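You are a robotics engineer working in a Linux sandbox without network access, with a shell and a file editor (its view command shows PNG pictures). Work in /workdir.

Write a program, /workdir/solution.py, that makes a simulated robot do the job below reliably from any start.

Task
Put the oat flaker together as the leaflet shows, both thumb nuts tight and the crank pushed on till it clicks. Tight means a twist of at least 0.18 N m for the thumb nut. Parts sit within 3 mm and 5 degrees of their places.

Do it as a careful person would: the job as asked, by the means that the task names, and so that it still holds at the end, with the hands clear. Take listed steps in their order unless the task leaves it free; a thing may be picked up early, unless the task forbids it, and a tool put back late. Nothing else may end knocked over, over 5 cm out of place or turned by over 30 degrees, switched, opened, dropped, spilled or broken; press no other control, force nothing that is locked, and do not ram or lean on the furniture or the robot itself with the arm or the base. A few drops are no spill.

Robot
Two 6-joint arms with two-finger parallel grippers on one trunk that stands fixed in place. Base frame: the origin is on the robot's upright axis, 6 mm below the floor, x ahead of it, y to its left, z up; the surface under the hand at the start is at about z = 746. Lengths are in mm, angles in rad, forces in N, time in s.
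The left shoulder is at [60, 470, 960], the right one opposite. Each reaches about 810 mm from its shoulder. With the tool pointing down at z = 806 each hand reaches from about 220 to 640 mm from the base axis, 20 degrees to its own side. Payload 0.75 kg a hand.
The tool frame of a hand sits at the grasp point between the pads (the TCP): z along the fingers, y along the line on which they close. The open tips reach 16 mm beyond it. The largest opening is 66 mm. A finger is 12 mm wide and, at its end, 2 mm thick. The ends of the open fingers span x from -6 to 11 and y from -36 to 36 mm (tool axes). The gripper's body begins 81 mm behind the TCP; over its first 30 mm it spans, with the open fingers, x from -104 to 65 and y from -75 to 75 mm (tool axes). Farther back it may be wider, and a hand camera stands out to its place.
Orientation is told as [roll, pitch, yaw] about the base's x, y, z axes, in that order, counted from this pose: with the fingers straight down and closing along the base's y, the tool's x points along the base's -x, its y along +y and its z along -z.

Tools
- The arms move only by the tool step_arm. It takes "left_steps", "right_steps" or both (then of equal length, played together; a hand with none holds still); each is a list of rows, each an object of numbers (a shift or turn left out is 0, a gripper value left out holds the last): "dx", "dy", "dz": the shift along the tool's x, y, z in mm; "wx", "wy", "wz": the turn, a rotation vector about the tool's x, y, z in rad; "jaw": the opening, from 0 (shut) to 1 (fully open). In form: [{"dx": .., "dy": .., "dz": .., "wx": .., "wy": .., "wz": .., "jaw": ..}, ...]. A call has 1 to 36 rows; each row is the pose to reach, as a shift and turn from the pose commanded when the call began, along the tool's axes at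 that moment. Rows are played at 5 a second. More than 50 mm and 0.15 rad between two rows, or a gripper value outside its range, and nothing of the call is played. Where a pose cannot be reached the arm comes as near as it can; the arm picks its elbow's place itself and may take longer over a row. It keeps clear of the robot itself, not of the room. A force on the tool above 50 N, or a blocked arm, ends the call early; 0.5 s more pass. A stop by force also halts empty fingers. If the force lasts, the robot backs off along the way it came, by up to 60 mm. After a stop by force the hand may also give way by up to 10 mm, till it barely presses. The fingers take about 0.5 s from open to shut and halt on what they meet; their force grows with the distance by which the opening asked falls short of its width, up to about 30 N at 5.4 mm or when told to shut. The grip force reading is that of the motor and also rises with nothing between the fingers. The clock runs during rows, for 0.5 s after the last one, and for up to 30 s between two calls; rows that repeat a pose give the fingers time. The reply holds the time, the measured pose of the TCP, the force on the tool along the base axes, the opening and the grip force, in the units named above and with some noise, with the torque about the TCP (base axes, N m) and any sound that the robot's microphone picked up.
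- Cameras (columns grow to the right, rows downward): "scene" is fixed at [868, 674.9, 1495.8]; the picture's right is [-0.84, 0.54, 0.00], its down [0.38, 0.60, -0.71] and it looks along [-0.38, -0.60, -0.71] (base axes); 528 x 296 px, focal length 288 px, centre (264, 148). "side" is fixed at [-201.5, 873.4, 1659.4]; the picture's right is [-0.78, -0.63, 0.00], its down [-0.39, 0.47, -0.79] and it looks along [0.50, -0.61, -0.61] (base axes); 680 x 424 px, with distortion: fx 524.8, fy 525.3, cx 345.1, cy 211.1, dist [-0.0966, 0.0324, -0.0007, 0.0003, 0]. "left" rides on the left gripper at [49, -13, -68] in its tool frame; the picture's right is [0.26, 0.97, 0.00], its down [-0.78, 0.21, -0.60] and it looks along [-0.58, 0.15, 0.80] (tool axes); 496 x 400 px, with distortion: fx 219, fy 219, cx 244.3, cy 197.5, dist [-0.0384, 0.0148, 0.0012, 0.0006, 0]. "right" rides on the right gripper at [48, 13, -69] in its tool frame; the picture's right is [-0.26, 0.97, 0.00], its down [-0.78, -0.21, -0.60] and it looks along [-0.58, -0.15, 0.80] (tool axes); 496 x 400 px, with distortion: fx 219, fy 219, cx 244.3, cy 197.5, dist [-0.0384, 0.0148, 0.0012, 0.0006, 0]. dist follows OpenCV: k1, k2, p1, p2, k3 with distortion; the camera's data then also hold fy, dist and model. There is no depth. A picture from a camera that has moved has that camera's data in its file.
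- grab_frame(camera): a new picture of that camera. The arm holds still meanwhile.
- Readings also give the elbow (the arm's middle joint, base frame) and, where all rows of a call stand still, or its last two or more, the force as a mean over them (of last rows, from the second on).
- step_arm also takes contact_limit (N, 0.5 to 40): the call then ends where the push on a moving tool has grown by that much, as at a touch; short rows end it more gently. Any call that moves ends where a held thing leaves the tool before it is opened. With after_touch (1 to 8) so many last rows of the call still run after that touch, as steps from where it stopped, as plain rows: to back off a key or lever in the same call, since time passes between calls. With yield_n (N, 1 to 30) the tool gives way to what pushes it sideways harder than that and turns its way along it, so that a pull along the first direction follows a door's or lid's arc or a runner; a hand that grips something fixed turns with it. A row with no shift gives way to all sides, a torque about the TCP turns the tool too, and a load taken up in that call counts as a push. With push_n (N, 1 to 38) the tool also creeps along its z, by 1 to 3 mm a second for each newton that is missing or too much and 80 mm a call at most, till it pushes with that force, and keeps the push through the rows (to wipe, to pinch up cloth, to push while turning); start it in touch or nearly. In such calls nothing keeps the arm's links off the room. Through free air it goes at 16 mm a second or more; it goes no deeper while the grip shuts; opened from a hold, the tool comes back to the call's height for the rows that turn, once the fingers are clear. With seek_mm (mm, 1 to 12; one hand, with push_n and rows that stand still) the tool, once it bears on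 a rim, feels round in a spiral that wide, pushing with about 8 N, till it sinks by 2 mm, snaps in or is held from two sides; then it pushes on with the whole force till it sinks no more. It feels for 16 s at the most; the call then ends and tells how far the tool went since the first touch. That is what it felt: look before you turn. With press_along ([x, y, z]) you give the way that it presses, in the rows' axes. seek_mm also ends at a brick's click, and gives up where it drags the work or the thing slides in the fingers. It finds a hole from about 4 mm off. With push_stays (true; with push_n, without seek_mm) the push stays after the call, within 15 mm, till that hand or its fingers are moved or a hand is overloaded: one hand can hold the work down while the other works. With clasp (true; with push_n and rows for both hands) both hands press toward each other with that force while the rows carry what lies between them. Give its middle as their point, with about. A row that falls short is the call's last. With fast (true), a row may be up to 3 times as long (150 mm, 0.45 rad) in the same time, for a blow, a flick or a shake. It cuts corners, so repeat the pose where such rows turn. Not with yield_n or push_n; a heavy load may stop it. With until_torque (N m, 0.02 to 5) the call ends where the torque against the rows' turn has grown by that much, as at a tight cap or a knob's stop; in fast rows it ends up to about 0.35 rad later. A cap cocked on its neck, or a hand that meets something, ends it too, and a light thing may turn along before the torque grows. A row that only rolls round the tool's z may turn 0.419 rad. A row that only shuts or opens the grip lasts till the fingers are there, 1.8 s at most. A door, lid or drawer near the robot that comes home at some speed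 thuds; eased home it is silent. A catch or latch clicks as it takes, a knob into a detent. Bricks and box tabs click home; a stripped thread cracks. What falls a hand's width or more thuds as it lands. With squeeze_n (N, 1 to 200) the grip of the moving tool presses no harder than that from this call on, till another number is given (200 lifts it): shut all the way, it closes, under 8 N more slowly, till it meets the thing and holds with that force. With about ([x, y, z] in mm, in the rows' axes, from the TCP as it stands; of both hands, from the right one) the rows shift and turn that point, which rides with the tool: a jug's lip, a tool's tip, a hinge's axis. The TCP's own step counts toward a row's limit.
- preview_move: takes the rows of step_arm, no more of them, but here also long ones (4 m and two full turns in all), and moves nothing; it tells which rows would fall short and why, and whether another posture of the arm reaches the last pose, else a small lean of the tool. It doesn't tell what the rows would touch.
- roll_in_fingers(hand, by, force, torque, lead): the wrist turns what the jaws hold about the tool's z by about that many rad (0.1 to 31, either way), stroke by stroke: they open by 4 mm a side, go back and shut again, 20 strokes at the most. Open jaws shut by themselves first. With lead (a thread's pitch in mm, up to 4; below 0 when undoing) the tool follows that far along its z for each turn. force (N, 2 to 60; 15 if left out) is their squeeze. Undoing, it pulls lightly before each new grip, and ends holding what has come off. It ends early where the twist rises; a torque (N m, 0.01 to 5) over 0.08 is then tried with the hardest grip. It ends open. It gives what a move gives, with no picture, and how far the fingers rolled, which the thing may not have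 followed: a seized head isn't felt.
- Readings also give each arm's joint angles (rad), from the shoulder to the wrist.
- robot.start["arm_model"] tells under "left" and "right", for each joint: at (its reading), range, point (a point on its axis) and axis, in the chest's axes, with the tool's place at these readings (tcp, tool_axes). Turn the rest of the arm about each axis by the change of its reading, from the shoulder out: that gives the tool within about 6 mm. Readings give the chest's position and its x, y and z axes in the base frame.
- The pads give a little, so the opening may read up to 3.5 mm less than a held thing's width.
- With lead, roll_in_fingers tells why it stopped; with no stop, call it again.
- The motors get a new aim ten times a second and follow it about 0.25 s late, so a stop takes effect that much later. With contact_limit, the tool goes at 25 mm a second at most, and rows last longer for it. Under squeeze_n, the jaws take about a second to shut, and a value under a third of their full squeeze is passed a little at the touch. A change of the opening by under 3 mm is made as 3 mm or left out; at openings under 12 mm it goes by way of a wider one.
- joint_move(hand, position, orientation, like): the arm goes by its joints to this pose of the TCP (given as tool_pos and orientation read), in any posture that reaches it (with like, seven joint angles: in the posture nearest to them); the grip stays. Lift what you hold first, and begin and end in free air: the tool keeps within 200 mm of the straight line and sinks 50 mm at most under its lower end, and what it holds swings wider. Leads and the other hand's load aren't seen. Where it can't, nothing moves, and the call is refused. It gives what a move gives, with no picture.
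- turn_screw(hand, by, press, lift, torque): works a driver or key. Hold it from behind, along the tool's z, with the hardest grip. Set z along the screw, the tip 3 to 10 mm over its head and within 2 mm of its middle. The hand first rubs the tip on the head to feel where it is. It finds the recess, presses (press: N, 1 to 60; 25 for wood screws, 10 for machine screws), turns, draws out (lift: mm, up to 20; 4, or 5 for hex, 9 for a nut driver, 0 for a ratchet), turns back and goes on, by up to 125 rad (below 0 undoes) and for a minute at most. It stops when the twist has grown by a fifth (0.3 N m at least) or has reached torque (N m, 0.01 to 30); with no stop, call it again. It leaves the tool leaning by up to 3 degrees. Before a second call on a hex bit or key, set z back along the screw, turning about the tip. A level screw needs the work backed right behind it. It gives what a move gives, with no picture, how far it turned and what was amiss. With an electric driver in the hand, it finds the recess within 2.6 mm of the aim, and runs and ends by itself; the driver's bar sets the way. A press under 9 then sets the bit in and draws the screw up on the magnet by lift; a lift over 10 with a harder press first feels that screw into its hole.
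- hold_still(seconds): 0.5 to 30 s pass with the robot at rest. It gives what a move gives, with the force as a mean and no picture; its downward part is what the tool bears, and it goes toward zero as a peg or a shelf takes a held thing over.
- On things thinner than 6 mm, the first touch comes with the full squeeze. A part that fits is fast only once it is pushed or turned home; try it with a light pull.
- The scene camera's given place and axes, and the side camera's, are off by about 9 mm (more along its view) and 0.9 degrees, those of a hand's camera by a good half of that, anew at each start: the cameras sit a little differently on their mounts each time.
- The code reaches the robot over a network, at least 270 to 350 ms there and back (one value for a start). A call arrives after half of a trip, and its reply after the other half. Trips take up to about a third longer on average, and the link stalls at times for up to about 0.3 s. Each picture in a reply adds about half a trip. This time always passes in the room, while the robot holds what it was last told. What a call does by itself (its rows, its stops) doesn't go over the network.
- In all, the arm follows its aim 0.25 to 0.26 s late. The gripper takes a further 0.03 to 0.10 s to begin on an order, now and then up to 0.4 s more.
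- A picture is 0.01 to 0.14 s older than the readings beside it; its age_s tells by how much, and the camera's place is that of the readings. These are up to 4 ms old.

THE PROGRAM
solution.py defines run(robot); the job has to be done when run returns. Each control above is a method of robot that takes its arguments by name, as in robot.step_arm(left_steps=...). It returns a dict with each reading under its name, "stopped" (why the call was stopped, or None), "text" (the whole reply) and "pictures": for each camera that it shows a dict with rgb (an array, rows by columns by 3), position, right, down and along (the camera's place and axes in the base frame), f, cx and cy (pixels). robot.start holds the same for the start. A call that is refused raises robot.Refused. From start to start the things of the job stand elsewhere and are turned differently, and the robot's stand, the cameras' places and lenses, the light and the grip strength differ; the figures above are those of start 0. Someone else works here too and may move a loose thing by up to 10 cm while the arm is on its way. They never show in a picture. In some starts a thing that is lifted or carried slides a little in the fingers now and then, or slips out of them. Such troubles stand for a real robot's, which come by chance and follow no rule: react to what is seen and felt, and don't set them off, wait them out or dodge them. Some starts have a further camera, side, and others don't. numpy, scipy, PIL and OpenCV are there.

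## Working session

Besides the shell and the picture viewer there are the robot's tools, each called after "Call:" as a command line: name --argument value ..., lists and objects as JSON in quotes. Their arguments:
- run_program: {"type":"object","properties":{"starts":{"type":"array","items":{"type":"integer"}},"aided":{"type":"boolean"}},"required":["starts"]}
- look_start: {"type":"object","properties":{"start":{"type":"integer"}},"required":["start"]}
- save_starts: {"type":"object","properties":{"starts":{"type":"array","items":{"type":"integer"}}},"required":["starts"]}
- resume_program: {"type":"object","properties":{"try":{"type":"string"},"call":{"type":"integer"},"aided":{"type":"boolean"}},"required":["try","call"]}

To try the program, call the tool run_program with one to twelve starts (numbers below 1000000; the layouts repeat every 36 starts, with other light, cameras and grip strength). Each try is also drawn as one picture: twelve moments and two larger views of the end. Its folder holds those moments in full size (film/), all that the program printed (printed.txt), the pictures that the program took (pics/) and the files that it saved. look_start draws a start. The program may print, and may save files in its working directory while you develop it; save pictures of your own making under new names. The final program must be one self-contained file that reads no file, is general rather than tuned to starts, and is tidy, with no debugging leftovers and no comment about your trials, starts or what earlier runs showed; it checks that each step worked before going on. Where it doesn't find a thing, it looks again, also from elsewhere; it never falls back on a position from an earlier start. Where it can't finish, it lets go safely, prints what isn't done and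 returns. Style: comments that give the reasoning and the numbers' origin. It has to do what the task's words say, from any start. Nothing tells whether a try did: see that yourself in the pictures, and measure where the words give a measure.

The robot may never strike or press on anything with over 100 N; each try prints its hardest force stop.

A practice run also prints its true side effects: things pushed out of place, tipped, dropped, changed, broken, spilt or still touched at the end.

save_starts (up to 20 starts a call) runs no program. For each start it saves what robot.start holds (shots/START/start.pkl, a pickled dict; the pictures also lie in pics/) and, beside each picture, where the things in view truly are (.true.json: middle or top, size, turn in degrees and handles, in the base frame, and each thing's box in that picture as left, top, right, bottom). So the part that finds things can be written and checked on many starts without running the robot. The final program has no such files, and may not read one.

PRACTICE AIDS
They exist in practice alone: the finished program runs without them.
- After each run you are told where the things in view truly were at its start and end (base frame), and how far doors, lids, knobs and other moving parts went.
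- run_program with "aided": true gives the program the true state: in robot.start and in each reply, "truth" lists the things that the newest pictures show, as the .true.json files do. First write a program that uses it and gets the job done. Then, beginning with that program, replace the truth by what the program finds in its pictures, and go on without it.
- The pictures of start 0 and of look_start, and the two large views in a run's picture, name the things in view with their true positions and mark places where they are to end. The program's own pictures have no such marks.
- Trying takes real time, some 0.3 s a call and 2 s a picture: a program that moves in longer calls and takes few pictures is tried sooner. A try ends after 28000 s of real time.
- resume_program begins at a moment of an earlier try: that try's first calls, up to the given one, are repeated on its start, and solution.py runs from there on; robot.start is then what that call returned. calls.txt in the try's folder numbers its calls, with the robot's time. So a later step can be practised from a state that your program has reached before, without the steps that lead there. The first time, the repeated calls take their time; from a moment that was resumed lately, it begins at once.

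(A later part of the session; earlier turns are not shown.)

```bash
cd /workdir && cat src/j_scout.py src/h_room.py
```

```text
# ---------------------------------------------------------------- seeing the work

# On which side of the base each kind of part is laid out, and how many there are.
KIT = {"side": ("left", 2), "plate": ("left", 1), "cup": ("left", 1), "clamp": ("left", 2), "block": ("left", 2),
       "nut": ("left", 2), "brush": ("left", 1), "lid": ("right", 1), "hopper": ("right", 1),
       "long roller": ("right", 1), "short roller": ("right", 1), "crank": ("right", 1)}


class Scout:
    """Finds the base, the trays and the parts, and keeps the belief about them fresh."""

    def __init__(self, belief, room, arms):
        self.belief, self.room, self.arms = belief, room, arms
        self.base, self.lost_at, self.seated = None, None, dict.fromkeys(HANDS, 0)

    def of_kind(self, *kinds):
        return [body for body in self.belief.bodies if body.kind in kinds]

    @property
    def trays(self):
        return self.of_kind("left tray", "right tray")

    @property
    def flaker(self):
        return [self.base] + [body for body in self.belief.bodies if body.fitted]

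    @property
    def loose(self):
        return [body for body in self.of_kind(*KIT) if not body.fitted and not body.hand]

    def lacks(self, kind):
        return len(self.of_kind(kind)) < KIT[kind][1]

    def on_base(self, point):
        return carry(self.base.T, np.multiply(point, self.belief.size))

    def floor_under(self, points):
        """The height of the tray's floor or the table under each point."""
        height = np.full(len(points), self.on_base(-BASE_HIGH * Z)[2])
        for tray in self.trays:
            inside = (np.abs(carry(inv(tray.T), points)[:, :2]) < TRAY * self.belief.size).all(1)
            height[inside] += TRAY_FLOOR * self.belief.size
        return height

    def check_seat(self, arm, pic):
        """The open fingers in the picture tell how the camera sits on the hand."""
        belief, hand = self.belief, arm.hand
        if self.seated[hand] < 3 and arm.width > 65.5:
            M, H = belief.sight(hand, arm.tool, belief.tool_rows(hand), sized=False)
            match = Match(pic, open_fingers(), M, 1.0, H @ belief.P @ H.T + belief.FLOOR / 4, tries=8)
            if match.share > .6 and match.surprise < 5:
                belief.accept(match, M, H, 1.0)
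                self.seated[hand] += 1

    def refresh(self, arm, pic, body, extra=None):
        """Takes in a body if the picture shows it about where it is expected.

        Gives True if so, False if it is plainly not there, and None if the picture can't tell.
        """
        match, usual = self.belief.match(arm.hand, pic, body, extra), LOOKS[body.kind][2]
        if match.share > .7 * usual and match.length > 45 and match.seen > .2 and match.surprise < 5:
            if extra is not None:
                self.belief.loosen(body, extra)
            self.belief.take(arm.hand, body, match)
            return True
        return False if match.seen > .6 and match.length > 60 and match.all_round < .5 * usual else None

    def glance(self, arm):
        """A picture, with the camera's place checked against the base and the sides on it."""
        pic = arm.look()
        self.check_seat(arm, pic)
        for body in self.flaker:
            if body.kind in ("base", "side", "plate"):
                self.refresh(arm, pic, body)
        return pic

    def review(self, arm, pic):
        """Checks the loose things near the camera, and forgets those that are gone."""
        eye = self.belief.camera(arm.hand)[:3, 3]
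        for body in sorted(self.trays + self.loose, key=lambda b: -b.shape.radius):
            if np.linalg.norm(body.T[:3, 3] - eye) < 300 + body.shape.radius:
                if self.refresh(arm, pic, body) is False and not self.refresh(arm, pic, body, (5, 5, 1, .03, .03, .15)):
                    self.forget(body)

    def forget(self, body):
        self.lost_at = self.belief.where(body)[:3, 3]
        self.belief.bodies.remove(body)

    def find_base(self):
        arm, belief = self.arms["right"], self.belief
        for x, y in ((380, -80), (420, -10), (330, -190), (300, -60), (450, -150)):
            arm.travel(pose((x, y, 1070), leaning(.3, 20 * DEG)))
            pic = arm.look()
            self.check_seat(arm, pic)
            view = View(belief, "right", pic)
            # the table is at about 746, give or take the robot's stand and the uncorrected arm
            rough = view.guesses("base", np.eye(4), spots_about(pose((490, -60, 760)), (200, 240), 8),
                                 np.arange(-24, 25, 6) * DEG, view.unexplained())
            P = np.diag(np.square((12, 12, 20, .05, .05, .06)))
            matches = [view.match(SHAPES["base"], T, P) for T in distinct(SHAPES["base"], rough, 6)]
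            for match in sorted(matches, key=lambda m: -m.share):
                if match.share > .5 and match.seen > .6 and view.paint("base", match) > .6:
                    T = view.camera @ match.T
                    self.base = belief.add(Body("base", level(T[:3, 3], yaw_of(T))), (40, 40, 30, .0005, .0005, .15))
                    belief.take("right", self.base, match)
                    self.room.frame = self.base.T
                    return
        raise Trouble("the base is not to be seen")

    def calibrate(self, arm):
        """Views of the base from several sides tell the joints' zero errors apart from the base's place."""
        inward, good, self.room.unseen = -SIDE[arm.hand], 0, 170
        for turn, tilt, roll in ((0, 25, 0), (.7, 5, 0), (-.8, 35, 0), (-.2, 55, 1.3), (.3, 45, -1), (-.4, 15, .5),
                                 (0, 40, 0), (.5, 25, 0)):
            arm.view(self.on_base((0, 0, 40)), 215, turn * inward, tilt * DEG, roll * inward)
            pic = arm.look()
            self.check_seat(arm, pic)
            match = self.belief.match(arm.hand, pic, self.base, tries=4 if good > 1 else 12)
            if match.share > .52 and match.seen > .5:
                self.belief.take(arm.hand, self.base, match)
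                self.room.frame = self.base.T
                good += 1
            if good >= 5:
                return
        if good < 3:
            raise Trouble(f"the {arm.hand} camera can't make out the base")

    def green_oblong(self, views, side):
        """The tray's pose on that side of the base that covers most green and least bare table, and how much."""
        step, half = 5, 90
        centre = self.room.frame @ pose((60, side * 500, -BASE_HIGH))
        spots = spots_about(centre, (step * half,) * 2, step) + TRAY_FLOOR * Z
        votes, voters = np.zeros(len(spots)), np.full(len(spots), 1e-3)
        for view in views:
            points = carry(view.back, spots)
            shown = view.shows(points, view.robot)
            votes += shown * view.lookup(view.colour["green"] - .7 * view.colour["pale"], points)
            voters += shown
        plan, best = (votes / voters).reshape(2 * half + 1, -1).astype(np.float32), (-np.inf, None)
        box = tuple(round(length * self.belief.size / step) for length in 2 * TRAY[::-1])
        for degrees in range(-88, 90, 2):
            askew = cv2.warpAffine(plan, cv2.getRotationMatrix2D((half, half), -degrees, 1), plan.shape)
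            _, most, _, (v, u) = cv2.minMaxLoc(cv2.blur(askew, box, borderType=cv2.BORDER_CONSTANT))
            if most > best[0]:
                best = most, centre @ level(0 * Z, degrees * DEG) @ pose(step * np.array([u - half, v - half, 0]))
        return best

    def seek_tray(self, views, hand):
        """Takes in that side's tray if the views bear it out; gives where it most likely is."""
        kind = hand + " tray"
        if self.of_kind(kind):
            return self.of_kind(kind)[0].T
        cover, T = self.green_oblong(views, SIDE[hand])
        sighting = Sighting(kind, T, (6, 6, 1.5, .004, .004, .03), views)
        if cover > .3 and sighting.merit > .55:
            self.belief.add(Body(kind, sighting.T), (2, 2, 1, .003, .003, .008))
        return T if cover > .15 else self.room.frame @ pose((-30, SIDE[hand] * 320, -BASE_HIGH))

    def seek(self, views, kind, fallen):
        """Finds as many parts of a kind as are missing, on the table and the trays; gives the doubtful ones."""
        # small parts may stand aslant on a tray's rim
        shape, lean = SHAPES[kind], .2 if kind in ("nut", "cup") else .1 if fallen else .05
        spread, hunches = (4, 4, 3, lean, lean, .15), []
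        for view in views[::-1]:
            if not self.lacks(kind):
                break
            if (kind, fallen) not in view.leads:
                under = level(view.camera[:3, 3] + 100 * view.camera[:3, 2])
                spots = spots_about(under, (340, 340), 4 if shape.radius < 40 else 6)
                # the cradles hold the rollers 4 mm above the floor
                spots[:, 2] = self.floor_under(spots) + 4 * ("roller" in kind)
                spots = spots[carry(inv(self.room.frame), spots)[:, 0] > -240]
                free = view.unexplained()
                rough = [guess for rest, yaws in rests(kind, self.belief.size, fallen)
                         for guess in view.guesses(kind, rest, spots, yaws, free)]
                view.leads[kind, fallen] = [T for T in distinct(shape, rough, 8 if fallen else 5)
                                            if Sighting(kind, T, spread, [view]).merit > .3]
            order = sorted(views, key=lambda other: other is not view)
            sightings = [Sighting(kind, T, spread, order) for T in view.leads[kind, fallen]]
            for best in sorted(sightings, key=lambda s: -s.merit):
                if best.merit > .4 and self.lacks(kind) and self.room.free(shape, best.T, self.trays) > -3:
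                    if best.merit > .72:
                        self.belief.add(Body(kind, best.T), (3, 3, 2, .05, .05, .05))
                    else:
                        hunches.append(best)
        return hunches

    def outlook(self, arm, point, distance, turn, tilt):
        """A view of the point from above all that is not yet found, in a list; none if there is no way."""
        self.room.unseen = 50 + max([SHAPES[kind].high[2] for kind in filter(self.lacks, KIT)], default=0)
        try:
            arm.view(point, distance, yaw_of(self.room.frame) - arm.heading(point) + SIDE[arm.hand] * turn, tilt * DEG)
        except NoWay:
            return []
        finally:
            self.room.unseen = 0
        pic = self.glance(arm)
        self.review(arm, pic)
        return [View(self.belief, arm.hand, pic)]

    def survey(self, hand, kinds, near=None):
        """Looks about a point, or that side's tray, till no part of these kinds is missing; says if none is."""
        arm, views, inspected = self.arms[hand], [], []
        self.arms[OTHER[hand]].park()
        outlooks = [(-100, -70, -.3, 0), (-100, 100, .2, 0), (80, 100, .4, 10), (80, -70, -.4, 10), (-10, 10, .9, 25),
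                    (-10, 10, -.8, 25), (-170, 10, 0, -10), (170, 10, 0, 15), (-20, -170, -.6, 5), (-20, 200, .6, 5)]
        if near is not None:
            outlooks = [(0, 0, -.4, 5), (0, 0, .6, 15)] + outlooks
        for i, (ahead, out, turn, tilt) in enumerate(outlooks):
            tray = self.seek_tray(views if i >= 4 else [], hand)
            point = (tray[:3, 3] if near is None else near) + self.room.frame[:3, :3] @ [ahead, SIDE[hand] * out, 0]
            views = views[-5:] + self.outlook(arm, point, 300, turn, tilt)
            if i >= 3:
                self.seek_tray(views, hand)
            if i < 1 or i < 6 and not self.of_kind(hand + " tray"):
                continue
            fallen = near is not None or i >= 7
            hunches = [hunch for kind in kinds for hunch in self.seek(views, kind, fallen)]
            for hunch in sorted(hunches, key=lambda h: -h.merit):
                point = hunch.T[:3, 3]
                if (self.lacks(hunch.kind) and self.room.free(SHAPES[hunch.kind], hunch.T, self.trays) > -3
                        and len(inspected) < i + 2 and all(np.linalg.norm(point - p) > 25 for p in inspected)):
                    inspected.append(point)
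                    close = self.outlook(arm, point, 190, -.5, 5) + self.outlook(arm, point, 190, .5, 15)
                    for kind in kinds:
                        self.seek(close, kind, fallen)
            if not any(map(self.lacks, kinds)):
                return True
        return False

    def find_again(self):
        """Seeks what is missing: first where something was lost, then about the trays and the base."""
        places = [(KIT[kind][0], None) for kind in filter(self.lacks, KIT)][:1]
        if self.lost_at is not None and len(self.trays) == 2:
            places.insert(0, ("left" if self.lost_at[1] > 0 else "right", np.r_[self.lost_at[:2], self.room.table]))
        places += [(hand, self.on_base(-BASE_HIGH * Z)) for hand in HANDS] + [(hand, None) for hand in HANDS]
        for hand, near in places:
            if any(map(self.lacks, KIT)):
                self.survey(hand, list(filter(self.lacks, KIT)), near)
        self.lost_at = None

    def watch(self, arm, body):
        """Takes an idle arm's camera to where it best sees a part on the flaker, from its own side or the front."""
        T, size, camera = self.belief.where(body), self.belief.size, self.belief.camera(arm.hand)
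        covers = [(shape, inv(camera @ U), scale) for shape, U, scale, _ in self.belief.covers(arm.hand, [body])]
        # what matters is the end of the part that goes in first
        points = body.shape.filling[np.argsort(np.linalg.norm(body.shape.filling, axis=1))[:40]]
        points = carry(T, points * size)

        def toll(place):
            hidden = [shape.hides(carry(back, place[:3, 3]) / scale, carry(back, points) / scale)
                      for shape, back, scale in covers]
            return 5 * np.any(hidden, 0).mean()

        turn = yaw_of(self.base.T) - SIDE[arm.hand] * 65 * DEG - arm.heading(T[:3, 3])
        with contextlib.suppress(NoWay):
            arm.view(.8 * T[:3, 3] + .2 * self.base.T[:3, 3], 170 + body.shape.radius, turn, 45 * DEG, toll=toll)


# ---------------------------------------------------------------- keeping clear

# Seen from the flaker's base, which stands square to the table: the table top, the wall some
# 590 mm to the right, and the leaflet, whose foot is 150 to 200 mm behind and which leans back.
FURNITURE = (Shape().box((-900, 900), (-900, 1200), (-200, -BASE_HIGH))
             .box((-900, 900), (-900, -555), (-200, 900))
             .solid([(x, y, z) for y in (-305, 280) for x, z in ((158, -24), (265, 270), (500, 270), (500, -24))])
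             .done(500))
PARKED = {hand: pose((340, 376 * SIDE[hand], 1070), FINGERS_DOWN) for hand in HANDS}
LIMB = 38.0  # the radius of forearm and elbow


def apart(a, poses, size, b, T, other_size, cap):
    """How far shape a, in each of the poses, stays from shape b at T; at most `cap`."""
    result = np.full(len(poses), float(cap))
    near = (np.linalg.norm(carry(poses, a.middle[None] * size)[:, 0] - carry(T, b.middle * other_size), axis=1)
            < a.radius * size + b.radius * other_size + cap)
    if near.any():
        within = inv(T) @ poses[near]
        result[near] = b.nearest(carry(within, a.bones * size) / other_size, cap)
        if b not in (FURNITURE, DECK):
            result[near] = np.minimum(result[near], a.nearest(carry(inv(within), b.bones * other_size) / size, cap))
    return result


def forearm(hand, tools):
    """Points from the wrist to the elbow, for each tool pose."""
    q = joints_for(hand, tools)
    out = UPPER_ARM[0] * np.cos(q[:, 1]) + UPPER_ARM[2] * np.sin(q[:, 1])
    up = UPPER_ARM[2] * np.cos(q[:, 1]) - UPPER_ARM[0] * np.sin(q[:, 1])
    elbow = SHOULDER[hand] + np.c_[out * np.cos(q[:, 0]), out * np.sin(q[:, 0]), up]
    wrist = tools[:, :3, 3] - HAND * tools[:, :3, 2]
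    return wrist[:, None] + np.linspace(0, 1, 9)[:, None] * (elbow - wrist)[:, None]


def strain(hand, tools, slack=False):
    """How awkward each tool pose is for that arm: 0 is easy, and infinity out of the question."""
    q = joints_for(hand, tools)
    room = np.minimum(q - LOWEST, HIGHEST - q)
    # At 0.2 rad the elbow is straight and at 0 the wrist is; near there small moves take large turns.
    # An upper arm that leans back puts the elbow out toward the wall.
    least = np.stack([q[..., 2] - .46, q[..., 4] - .17, room[..., 3:].min(-1) - .1, q[..., 1] + .4,
                      2 * room[..., 1] - .13], -1)
    cost = (np.clip(1 - least / [.45, .35, .3, .3, .3], 0, None) ** 2 * [2, 1.5, 1, 1, 1]).sum(-1) + .1 * q[..., 3] ** 2
    return np.where((least > -.06 * slack).all(-1), cost, np.inf)


class Room:
    """Tells how much room a hand and its load have."""

    def __init__(self, belief):
        self.belief = belief
        self.frame = None  # where the base stood at first
        self.unseen = 170.0  # while parts are sought, all up to this height over the table counts as taken

    @property
    def table(self):
        return self.frame[2, 3] - BASE_HIGH * self.belief.size

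    @staticmethod
    def hand_shapes(opening):
        """Each with its pose in the tool frame and a margin: the palm's shape is known less well."""
        return [(FINGER, finger_pose(sign, opening), 0) for sign in (1, -1)] + [(PALM, np.eye(4), 4)]

    def things(self, but=()):
        """Each thing that stands in the room, as shape, pose and size."""
        found = [(b.shape, b.T, self.belief.size) for b in self.belief.bodies if b not in but and not b.hand]
        if self.frame is not None:
            found.append((FURNITURE, shifted(self.frame, BASE_HIGH * (1 - self.belief.size) * Z), 1))
        return found + [(DECK, np.eye(4), 1)]

    def beside(self, tools, opening, things, cap):
        """The least gap between the gripper and these things, for each tool pose."""
        return np.min([np.full(len(tools), float(cap))] + [
            apart(shape, tools @ T, 1, *thing, cap + margin) - margin
            for shape, T, margin in self.hand_shapes(opening) for thing in things], 0)

    def clearance(self, hand, tools, opening, load=None, but=(), cap=20, alone=False):
        """The least gap about the whole arm and its load, for each tool pose; alone: with the other arm parked."""
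        belief, tools, things = self.belief, np.reshape(tools, (-1, 4, 4)), self.things(but)
        there = PARKED[OTHER[hand]] if alone else belief.tool(OTHER[hand])
        # the other hand's place is less sure than that of the things, and it sways
        neighbours = [(shape, there @ T, 1) for shape, T, _ in self.hand_shapes(belief.jaws[OTHER[hand]])]
        gaps = [self.beside(tools, opening, things, cap), self.beside(tools, opening, neighbours, cap + 12) - 12]
        if load:
            gaps += [apart(load.shape, tools @ load.T, belief.size, *thing, cap) for thing in things + neighbours]
        own, others = forearm(hand, tools), forearm(OTHER[hand], there[None])[0]
        palms = carry(tools, PALM.bones[::5])
        for a, b, thick in ((own, others, 2 * LIMB), (palms, others, LIMB), (own, carry(there, PALM.bones[::5]), LIMB)):
            gaps.append(np.linalg.norm(a[:, :, None] - b, axis=-1).min((1, 2)) - thick - 20)
        gaps += [shape.nearest(carry(inv(T), own) / size, LIMB + cap) - LIMB for shape, T, size in things]
        if self.unseen and self.frame is not None:
            lowest = np.minimum(palms[..., 2].min(1), carry(tools, [(0, 36, 16), (0, -36, 16)])[..., 2].min(1))
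            gaps.append(lowest - self.table - self.unseen)
        return np.nan_to_num(np.min(gaps, 0), nan=-99)

    def free(self, shape, T, but=(), cap=20):
        """The gap about a part at T, lifted a little off what it stands on."""
        return min(apart(shape, shifted(T, 3 * Z)[None], self.belief.size, *thing, cap)[0]
                   for thing in self.things(but) if thing[0] is not FURNITURE)
```

```bash
cd /workdir && cat src/k_plan.py src/f_belief.py
```

```text
# ---------------------------------------------------------------- choosing a grip

PAD = np.array([3.2, 0, 11])  # the middle of what grips, in the tool frame: the fingers touch near their tips
LIFT = 45  # clears the pegs and holders on the trays
# Where a part may be pinched: the point between the pads, the line on which they close, the
# width there, and what it costs beside the best place.
PINCHES = {
    "side": [((0, 0, 76), Y, 18, 0)], "nut": [((0, 0, 12), X, 25, 0), ((0, 0, 15), X, 25, 2)],
    "block": [((0, 0, 11), Y, 18, 0), ((0, 0, 15), Y, 18, 1), ((29, 0, 14), Y, 18, 4)],
    "clamp": [((0, 0, 10), Y, 18, 0), ((0, 0, 13), Y, 18, 1.5), ((24, 0, 11), Y, 18, 4)],
    "plate": [((0, y, 8.5), X, 53.8, y / 70) for y in (0, 30, 55)] + [((21.9, 0, 8.5), X, 10.8, 2.5)],
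    "cup": [((0, 0, 44), X, 55, 0), ((26, 0, 44), X, 3, .8)], "brush": [((0, 0, 66), X, 15, 0)],
    "long roller": [((0, -1, 0), X, 34, 0)], "short roller": [((0, 0, 0), X, 34, 0)],
    "hopper": [((46.6, 0, 76), X, 3, 0)], "lid": [((0, 0, 31), X, 24, 0)],
    "crank": [((0, -9, 0), Z, 21.6, 0), ((0, -6.5, 0), Z, 21.6, .7)],
}


def grips_for(kind, size):
    """All ways of holding a kind of part: the tool's pose in the part's frame, the width and the cost."""
    found, part = [], (SHAPES[kind], np.eye(4), size)
    for point, axis, width, cost in PINCHES[kind]:
        first = Y if kind == "crank" else -Z
        # the wall of a hollow can only be reached from above its rim
        wall = width < 12
        leans = np.arange(-45, 46, 7.5) if wall else np.arange(-180, 180, 7.5)
        for lean, sign in itertools.product(leans * DEG, (1, -1)):
            z = rot(lean * axis) @ first
            R = np.c_[np.cross(sign * axis, z), sign * axis, z]
            G = pose(np.multiply(point, size) - R @ PAD, R)
            shapes = Room.hand_shapes(width * size + 6)[2 * wall:]
            if all(apart(shape, (G @ T)[None], 1, *part, 5)[0] > margin + .5 for shape, T, margin in shapes):
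                found.append((G, width * size, cost))
    return found


def withdrawn(tools, distance):
    """Tool poses drawn back and up, in the plane between the fingers."""
    y, z = tools[..., :3, 1], tools[..., :3, 2]
    back = tools.copy()
    back[..., :3, 3] += distance * unit(Z - y[..., 2:] * y - z)
    return back


class Stop:
    """A place where a part is taken up or set down, with the cost of each grip there for each hand.

    `poses` are the part's equivalent poses, `lift` is its straight way out and `spare` how much
    wider than the part the fingers open.  Room is checked only for grips that a plan would use.
    """

    def __init__(self, planner, poses, lift, spare, tolls=0.0):
        self.planner, self.poses, self.lift, self.spare = planner, poses, lift, spare
        self.tools = poses[None] @ planner.grips[:, None]
        down = -self.tools[..., 2, 2]
        fit = down > .25
        self.costs = np.full((2,) + down.shape, np.inf)
        self.checked = np.zeros(self.costs.shape, bool)
        for cost, hand in zip(self.costs, HANDS):
            # upright is steadiest
            cost[fit] = strain(hand, self.way(self.tools[fit]), planner.slack).max(0) + 1.5 * (1 - down[fit])
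            cost += planner.tolls[:, None] / 2 + tolls

    def way(self, tools):
        lifts = [np.pad(t * self.lift[:, None], ((0, 1), (3, 0))) for t in (0, .5, 1)]
        return np.array([tools + lift for lift in lifts] + [withdrawn(tools, 25), withdrawn(tools, 55)])

    def check(self, side, grip):
        """Adds the cost of tight room to that grip's best poses; says if there was any left to check."""
        costs, checked, planner = self.costs[side, grip], self.checked[side, grip], self.planner
        if checked[costs.argmin()] or costs.min() == np.inf:
            return False
        some = [i for i in np.argsort(costs) if np.isfinite(costs[i]) and not checked[i]][:6]
        tools = self.way(self.tools[grip, some]).reshape(-1, 4, 4)
        opening = min(66, planner.widths[grip] + self.spare)
        any_gap = planner.room.clearance(HANDS[side], tools, opening, but=[planner.body], cap=3, alone=True)
        loose_gap = planner.room.beside(tools, opening, planner.neighbours, 12)
        any_gap, loose_gap = (g.reshape(-1, len(some)).min(0) for g in (any_gap, loose_gap))
        tight = .25 * (3 - any_gap) ** 1.5 + 2.5 * (1 - loose_gap / 12) ** 2
        costs[some] += np.where(any_gap > -.5 - 2 * planner.slack, tight, np.inf)
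        checked[some] = True
        return True


class Planner:
    """Finds the hand and grip that take a part to its seat, if need be by way of spots on the table.

    For a part that is held there is only the grip it has, and the limits are taken less strictly.
    """

    REGRIP = 3.0  # the cost of setting a part down and taking it anew

    def __init__(self, scout, body):
        self.scout, self.room, self.body, self.size = scout, scout.room, body, scout.belief.size
        self.slack = bool(body.hand)
        grips = [(inv(body.T), scout.belief.jaws[body.hand], 0)] if body.hand else grips_for(body.kind, self.size)
        self.grips, self.widths, self.tolls = (np.array(column) for column in zip(*grips))
        self.neighbours = [(b.shape, b.T, self.size) for b in scout.loose if b is not body]

    def stop_at(self, T, skews=(0,)):
        poses = np.array([turned(nudge(T, np.r_[0, 0, 0, a * DEG * Z]), *SYMMETRY[self.body.kind]) for a in skews])
        return Stop(self, poses.reshape(-1, 4, 4), LIFT * Z, 10, np.repeat(np.abs(skews) / 8, poses.shape[1]))

    def seat(self, step):
        return Stop(self, *step.ends(self.scout), 4)

    def spots(self):
        """Free places on the table before the base, where both arms reach, and on the trays."""
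        body, scout, found = self.body, self.scout, []
        ways = [way for way in rests(body.kind, self.size, True) if np.abs(way[0][2, :3]).max() > .99]
        fallen = np.abs(scout.belief.where(body)[2, :3] - ways[0][0][2, :3]).max() > .75
        points = carry(self.room.frame, [(-140, y, 0) for y in (0, 50, -50, 100, -100)]
                       + [(x, y, 0) for x in (-120, -40, 40) for y in (240, -240)])
        points[:, 2] = scout.floor_under(points)
        for point, (rest, yaws) in itertools.product(points, ways if fallen else ways[:1]):
            for yaw in np.arange(0, yaws[-1] + .01, 30 * DEG):
                T = level(point, yaw) @ rest
                if self.room.free(body.shape, T, [body] + scout.trays) > 12 and self.room.free(body.shape, T, [body]) > 1:
                    found.append(self.stop_at(T))
        return found

    @classmethod
    def cheapest(cls, start, spots, goal):
        """The cost and the legs (from, to, hand's number, grip) of the best way, as far as costs are known."""
        holding, ways = start.costs.min(2), []
        there = np.array([spot.costs.min(2) for spot in spots])
        came, best = [], (np.inf, [])
        for _ in range(4 if spots else 1):
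            total = holding + goal.costs.min(2)
            if total.min() < best[0]:
                grip, to, legs = np.unravel_index(total.argmin(), total.shape), goal, []
                for taken_at, put_with in zip(came[::-1], ways[::-1]):
                    legs.insert(0, (spots[taken_at[grip]], to, *grip))
                    to, grip = legs[0][0], np.unravel_index(put_with[taken_at[grip]], total.shape)
                best = total.min(), [(start, to, *grip)] + legs
            if spots:
                put = (holding + there).reshape(len(spots), -1)
                taken = there + put.min(1)[:, None, None] + cls.REGRIP
                ways.append(put.argmin(1))
                came.append(taken.argmin(0))
                holding = taken.min(0)
        return best

    def first_leg(self, step):
        """The first move on the cheapest way of a part that lies in the room."""
        # closing fingers turn a light bar square to themselves
        skews = (0, 8, -8, 16, -16, 24, -24) if self.body.kind in ("block", "clamp") else (0,)
        start, goal, spots = self.stop_at(self.body.T, skews), self.seat(step), []
        while True:
            cost, legs = self.cheapest(start, spots, goal)
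            if any(stop.check(side, grip) for *ends, side, grip in legs for stop in ends):
                continue
            if cost > self.REGRIP + .5 and not spots and (spots := self.spots()):
                continue
            if not legs:
                return None
            _, to, side, grip = legs[0]
            return Leg(cost, self.body, HANDS[side], start.tools[grip, start.costs[side, grip].argmin()],
                       self.grips[grip], self.widths[grip], None if to is goal else to.poses[0])

    def best_pose(self, stops):
        """The easiest pose at any of these stops for the part that is held; None if there is none."""
        side = HANDS.index(self.body.hand)
        while stops:
            stop = min(stops, key=lambda s: s.costs[side, 0].min())
            if not stop.check(side, 0):
                costs = stop.costs[side, 0]
                return stop.poses[costs.argmin()] if costs.min() < np.inf else None
        return None


# `tool` is where the hand takes the part, `grip` how it then holds it, and `spot` None if it goes to its seat.
Leg = collections.namedtuple("Leg", "cost body hand tool grip width spot")

# ---------------------------------------------------------------- what the robot knows

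class Body:
    """A thing in the room.  T is its pose in the base frame or, while held, in that hand's tool frame."""

    def __init__(self, kind, T):
        self.kind, self.T, self.hand, self.fitted = kind, T, None, False
        self.shape = SHAPES[kind]


class Belief:
    """A Kalman filter over the arms' errors, the kit's size and the poses of all things.

    The readings are off by up to 30 mm at the fingers, but nearly all of that is a fixed zero
    error of each joint, plus its give under load and the camera's seat on the hand.  What is
    left ("play") is about 1.5 mrad a joint and changes as the arm travels.
    """

    PLAY = .0015
    # what a match can't tell better, however long its edges: blur and the shape's own error
    FLOOR = np.diag(np.array([.12, .12, .3, .0015, .0015, .001, .002]) ** 2)

    def __init__(self):
        self.slots, self.x, self.P, self.bodies = {}, np.zeros(0), np.zeros((0, 0)), []
        self.q = {hand: np.zeros(6) for hand in HANDS}
        self.jaws = dict.fromkeys(HANDS, 66.0)
        for hand in HANDS:
            self.open(("zero", hand), [.025, .025, .025, .04, .03, .04])
            self.open(("give", hand), [0, .001, .002, .004, .004, 0])
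            self.open(("play", hand), [self.PLAY] * 6)
            self.open(("seat", hand), [4, 4, 4, .009, .009, .009])
        self.open("size", [.03])
        self.x[self.slots["size"]] = .96
        self.first = self.P.copy()

    def open(self, key, spread):
        """Starts an unknown anew, free of all that was known of it."""
        if key not in self.slots:
            n = len(self.x)
            self.slots[key] = slice(n, n + len(spread))
            self.x, self.P = np.pad(self.x, (0, len(spread))), np.pad(self.P, (0, len(spread)))
        s = self.slots[key]
        self.P[s], self.P[:, s] = 0, 0
        self.P[s, s] = np.diag(np.square(spread))

    def add(self, body, spread):
        if body not in self.bodies:
            self.bodies.append(body)
        self.open(body, spread)
        return body

    def loosen(self, key, spread):
        s = self.slots[key]
        self.P[s, s] += np.diag(np.square(spread))

    def jolt(self, bodies, spread):
        """These bodies may have moved as one, by a nudge of the first."""
        A = self.rows(*[(body, lever(body.T[:3, 3] - bodies[0].T[:3, 3]).T) for body in bodies])
        self.P += A.T * np.square(spread) @ A

    def __getitem__(self, key):
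        return self.x[self.slots[key]]

    def doubt(self, key):
        return np.sqrt(np.diag(self.P)[self.slots[key]])

    @property
    def size(self):
        return self["size"][0]

    def held(self, hand):
        return next((body for body in self.bodies if body.hand == hand), None)

    def moved(self, hand, q):
        """Takes new joint readings; the play is forgotten over about half a radian of travel."""
        keep, s = math.exp(-np.linalg.norm(q - self.q[hand]) / .5), self.slots["play", hand]
        self.x[s] *= keep
        self.P[s] *= keep
        self.P[:, s] *= keep
        self.loosen(("play", hand), [self.PLAY * math.sqrt(1 - keep * keep)] * 6)
        self.q[hand] = q

    def torques(self, hand, q):
        return weight_torques(hand, q, MASS[self.held(hand).kind] if self.held(hand) else 0)

    def error(self, hand, q):
        """The true joint angles less the read ones."""
        return self["zero", hand] + self["play", hand] + self["give", hand] * self.torques(hand, q)

    def rows(self, *terms):
        H = np.zeros((len(terms[0][1]), len(self.x)))
        for key, block in terms:
            H[:, self.slots[key]] += block
        return H

    def tool(self, hand):
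        return tool_at(hand, self.q[hand] + self.error(hand, self.q[hand]))

    def camera(self, hand):
        return self.tool(hand) @ nudge(MOUNT[hand], self["seat", hand])

    def where(self, body):
        return self.tool(body.hand) @ body.T if body.hand else body.T

    def tool_rows(self, hand):
        """How the tool's pose changes with the unknowns."""
        q = self.q[hand]
        J = jacobian(hand, q + self.error(hand, q))
        return self.rows((("zero", hand), J), (("play", hand), J), (("give", hand), J * self.torques(hand, q)))

    def riding_rows(self, hand, point, key=None):
        """The same for a point that rides on the tool and has an unknown nudge of its own there."""
        T = self.tool(hand)
        H = lever(point - T[:3, 3]) @ self.tool_rows(hand)
        return H if key is None else H + self.rows((key, both(T[:3, :3])))

    def body_rows(self, body):
        if body.hand:
            return self.riding_rows(body.hand, self.where(body)[:3, 3], body)
        return self.rows((body, np.eye(6)))

    def sight(self, hand, T, rows, sized=True):
        """A pose as that hand's camera has it, and how it and the size change with the unknowns."""
        C = self.camera(hand)
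        H = rows - lever(T[:3, 3] - C[:3, 3]) @ self.riding_rows(hand, C[:3, 3], ("seat", hand))
        return inv(C) @ T, np.r_[both(C[:3, :3].T) @ H, self.rows(("size", np.eye(1) * sized))]

    def learn(self, H, info, pull):
        """Takes in a measurement of H x, given as inverse covariance and gradient at the present mean."""
        PH = self.P @ H.T
        gain = PH @ np.linalg.inv(np.eye(len(H)) + info @ H @ PH)
        self.x += gain @ pull
        self.P -= gain @ info @ PH.T
        self.P = (self.P + self.P.T) / 2
        for body in self.bodies:
            body.T = nudge(body.T, self[body])
            self.x[self.slots[body]] = 0

    def accept(self, match, M, H, size):
        """Takes in a match of something that was expected at M with that size."""
        damp = np.linalg.inv(np.eye(7) + match.info @ self.FLOOR)
        miss = np.r_[gap(match.T, M), match.size - size]
        self.learn(H, damp @ match.info, damp @ (match.info @ miss + match.pull))

    def hand_over(self, body, hand, spread):
        """Lets a body ride on that hand, or with None stand in the room, with some new doubt."""
        T, H = self.where(body), self.body_rows(body)
        if hand:
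            tool = self.tool(hand)
            T, H = inv(tool) @ T, both(tool[:3, :3].T) @ (H - self.riding_rows(hand, T[:3, 3]))
        F = np.eye(len(self.x))
        F[self.slots[body]] = H
        body.T, body.hand, self.P = T, hand, F @ self.P @ F.T
        self.loosen(body, spread)

    def covers(self, hand, but=()):
        """All that may hide something from that hand's camera, in the camera's frame."""
        back = inv(self.camera(hand))
        found = [(b.shape, back @ self.where(b), self.size, 1.0) for b in self.bodies if b not in but]
        found.append((DECK, back, 1, 4))
        for other in HANDS:
            T = back @ self.tool(other)
            found += [(FINGER, T @ finger_pose(sign, self.jaws[other]), 1, .6 if other == hand else 2.5)
                      for sign in (1, -1)]
            if other != hand:
                found.append((PALM, T, 1, 4))
        return found

    def match(self, hand, pic, body, extra=None, tries=4):
        """Looks for a body near where it is expected; `extra` is further doubt about its pose."""
        M, H = self.sight(hand, self.where(body), self.body_rows(body))
        P = H @ self.P @ H.T + self.FLOOR
        if extra is not None:
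            R = both(self.camera(hand)[:3, :3].T)
            P[:6, :6] += R @ np.diag(np.square(extra)) @ R.T
        return Match(pic, body.shape, M, self.size, P, self.covers(hand, [body]), tries)

    def take(self, hand, body, match):
        self.accept(match, *self.sight(hand, self.where(body), self.body_rows(body)), self.size)
```

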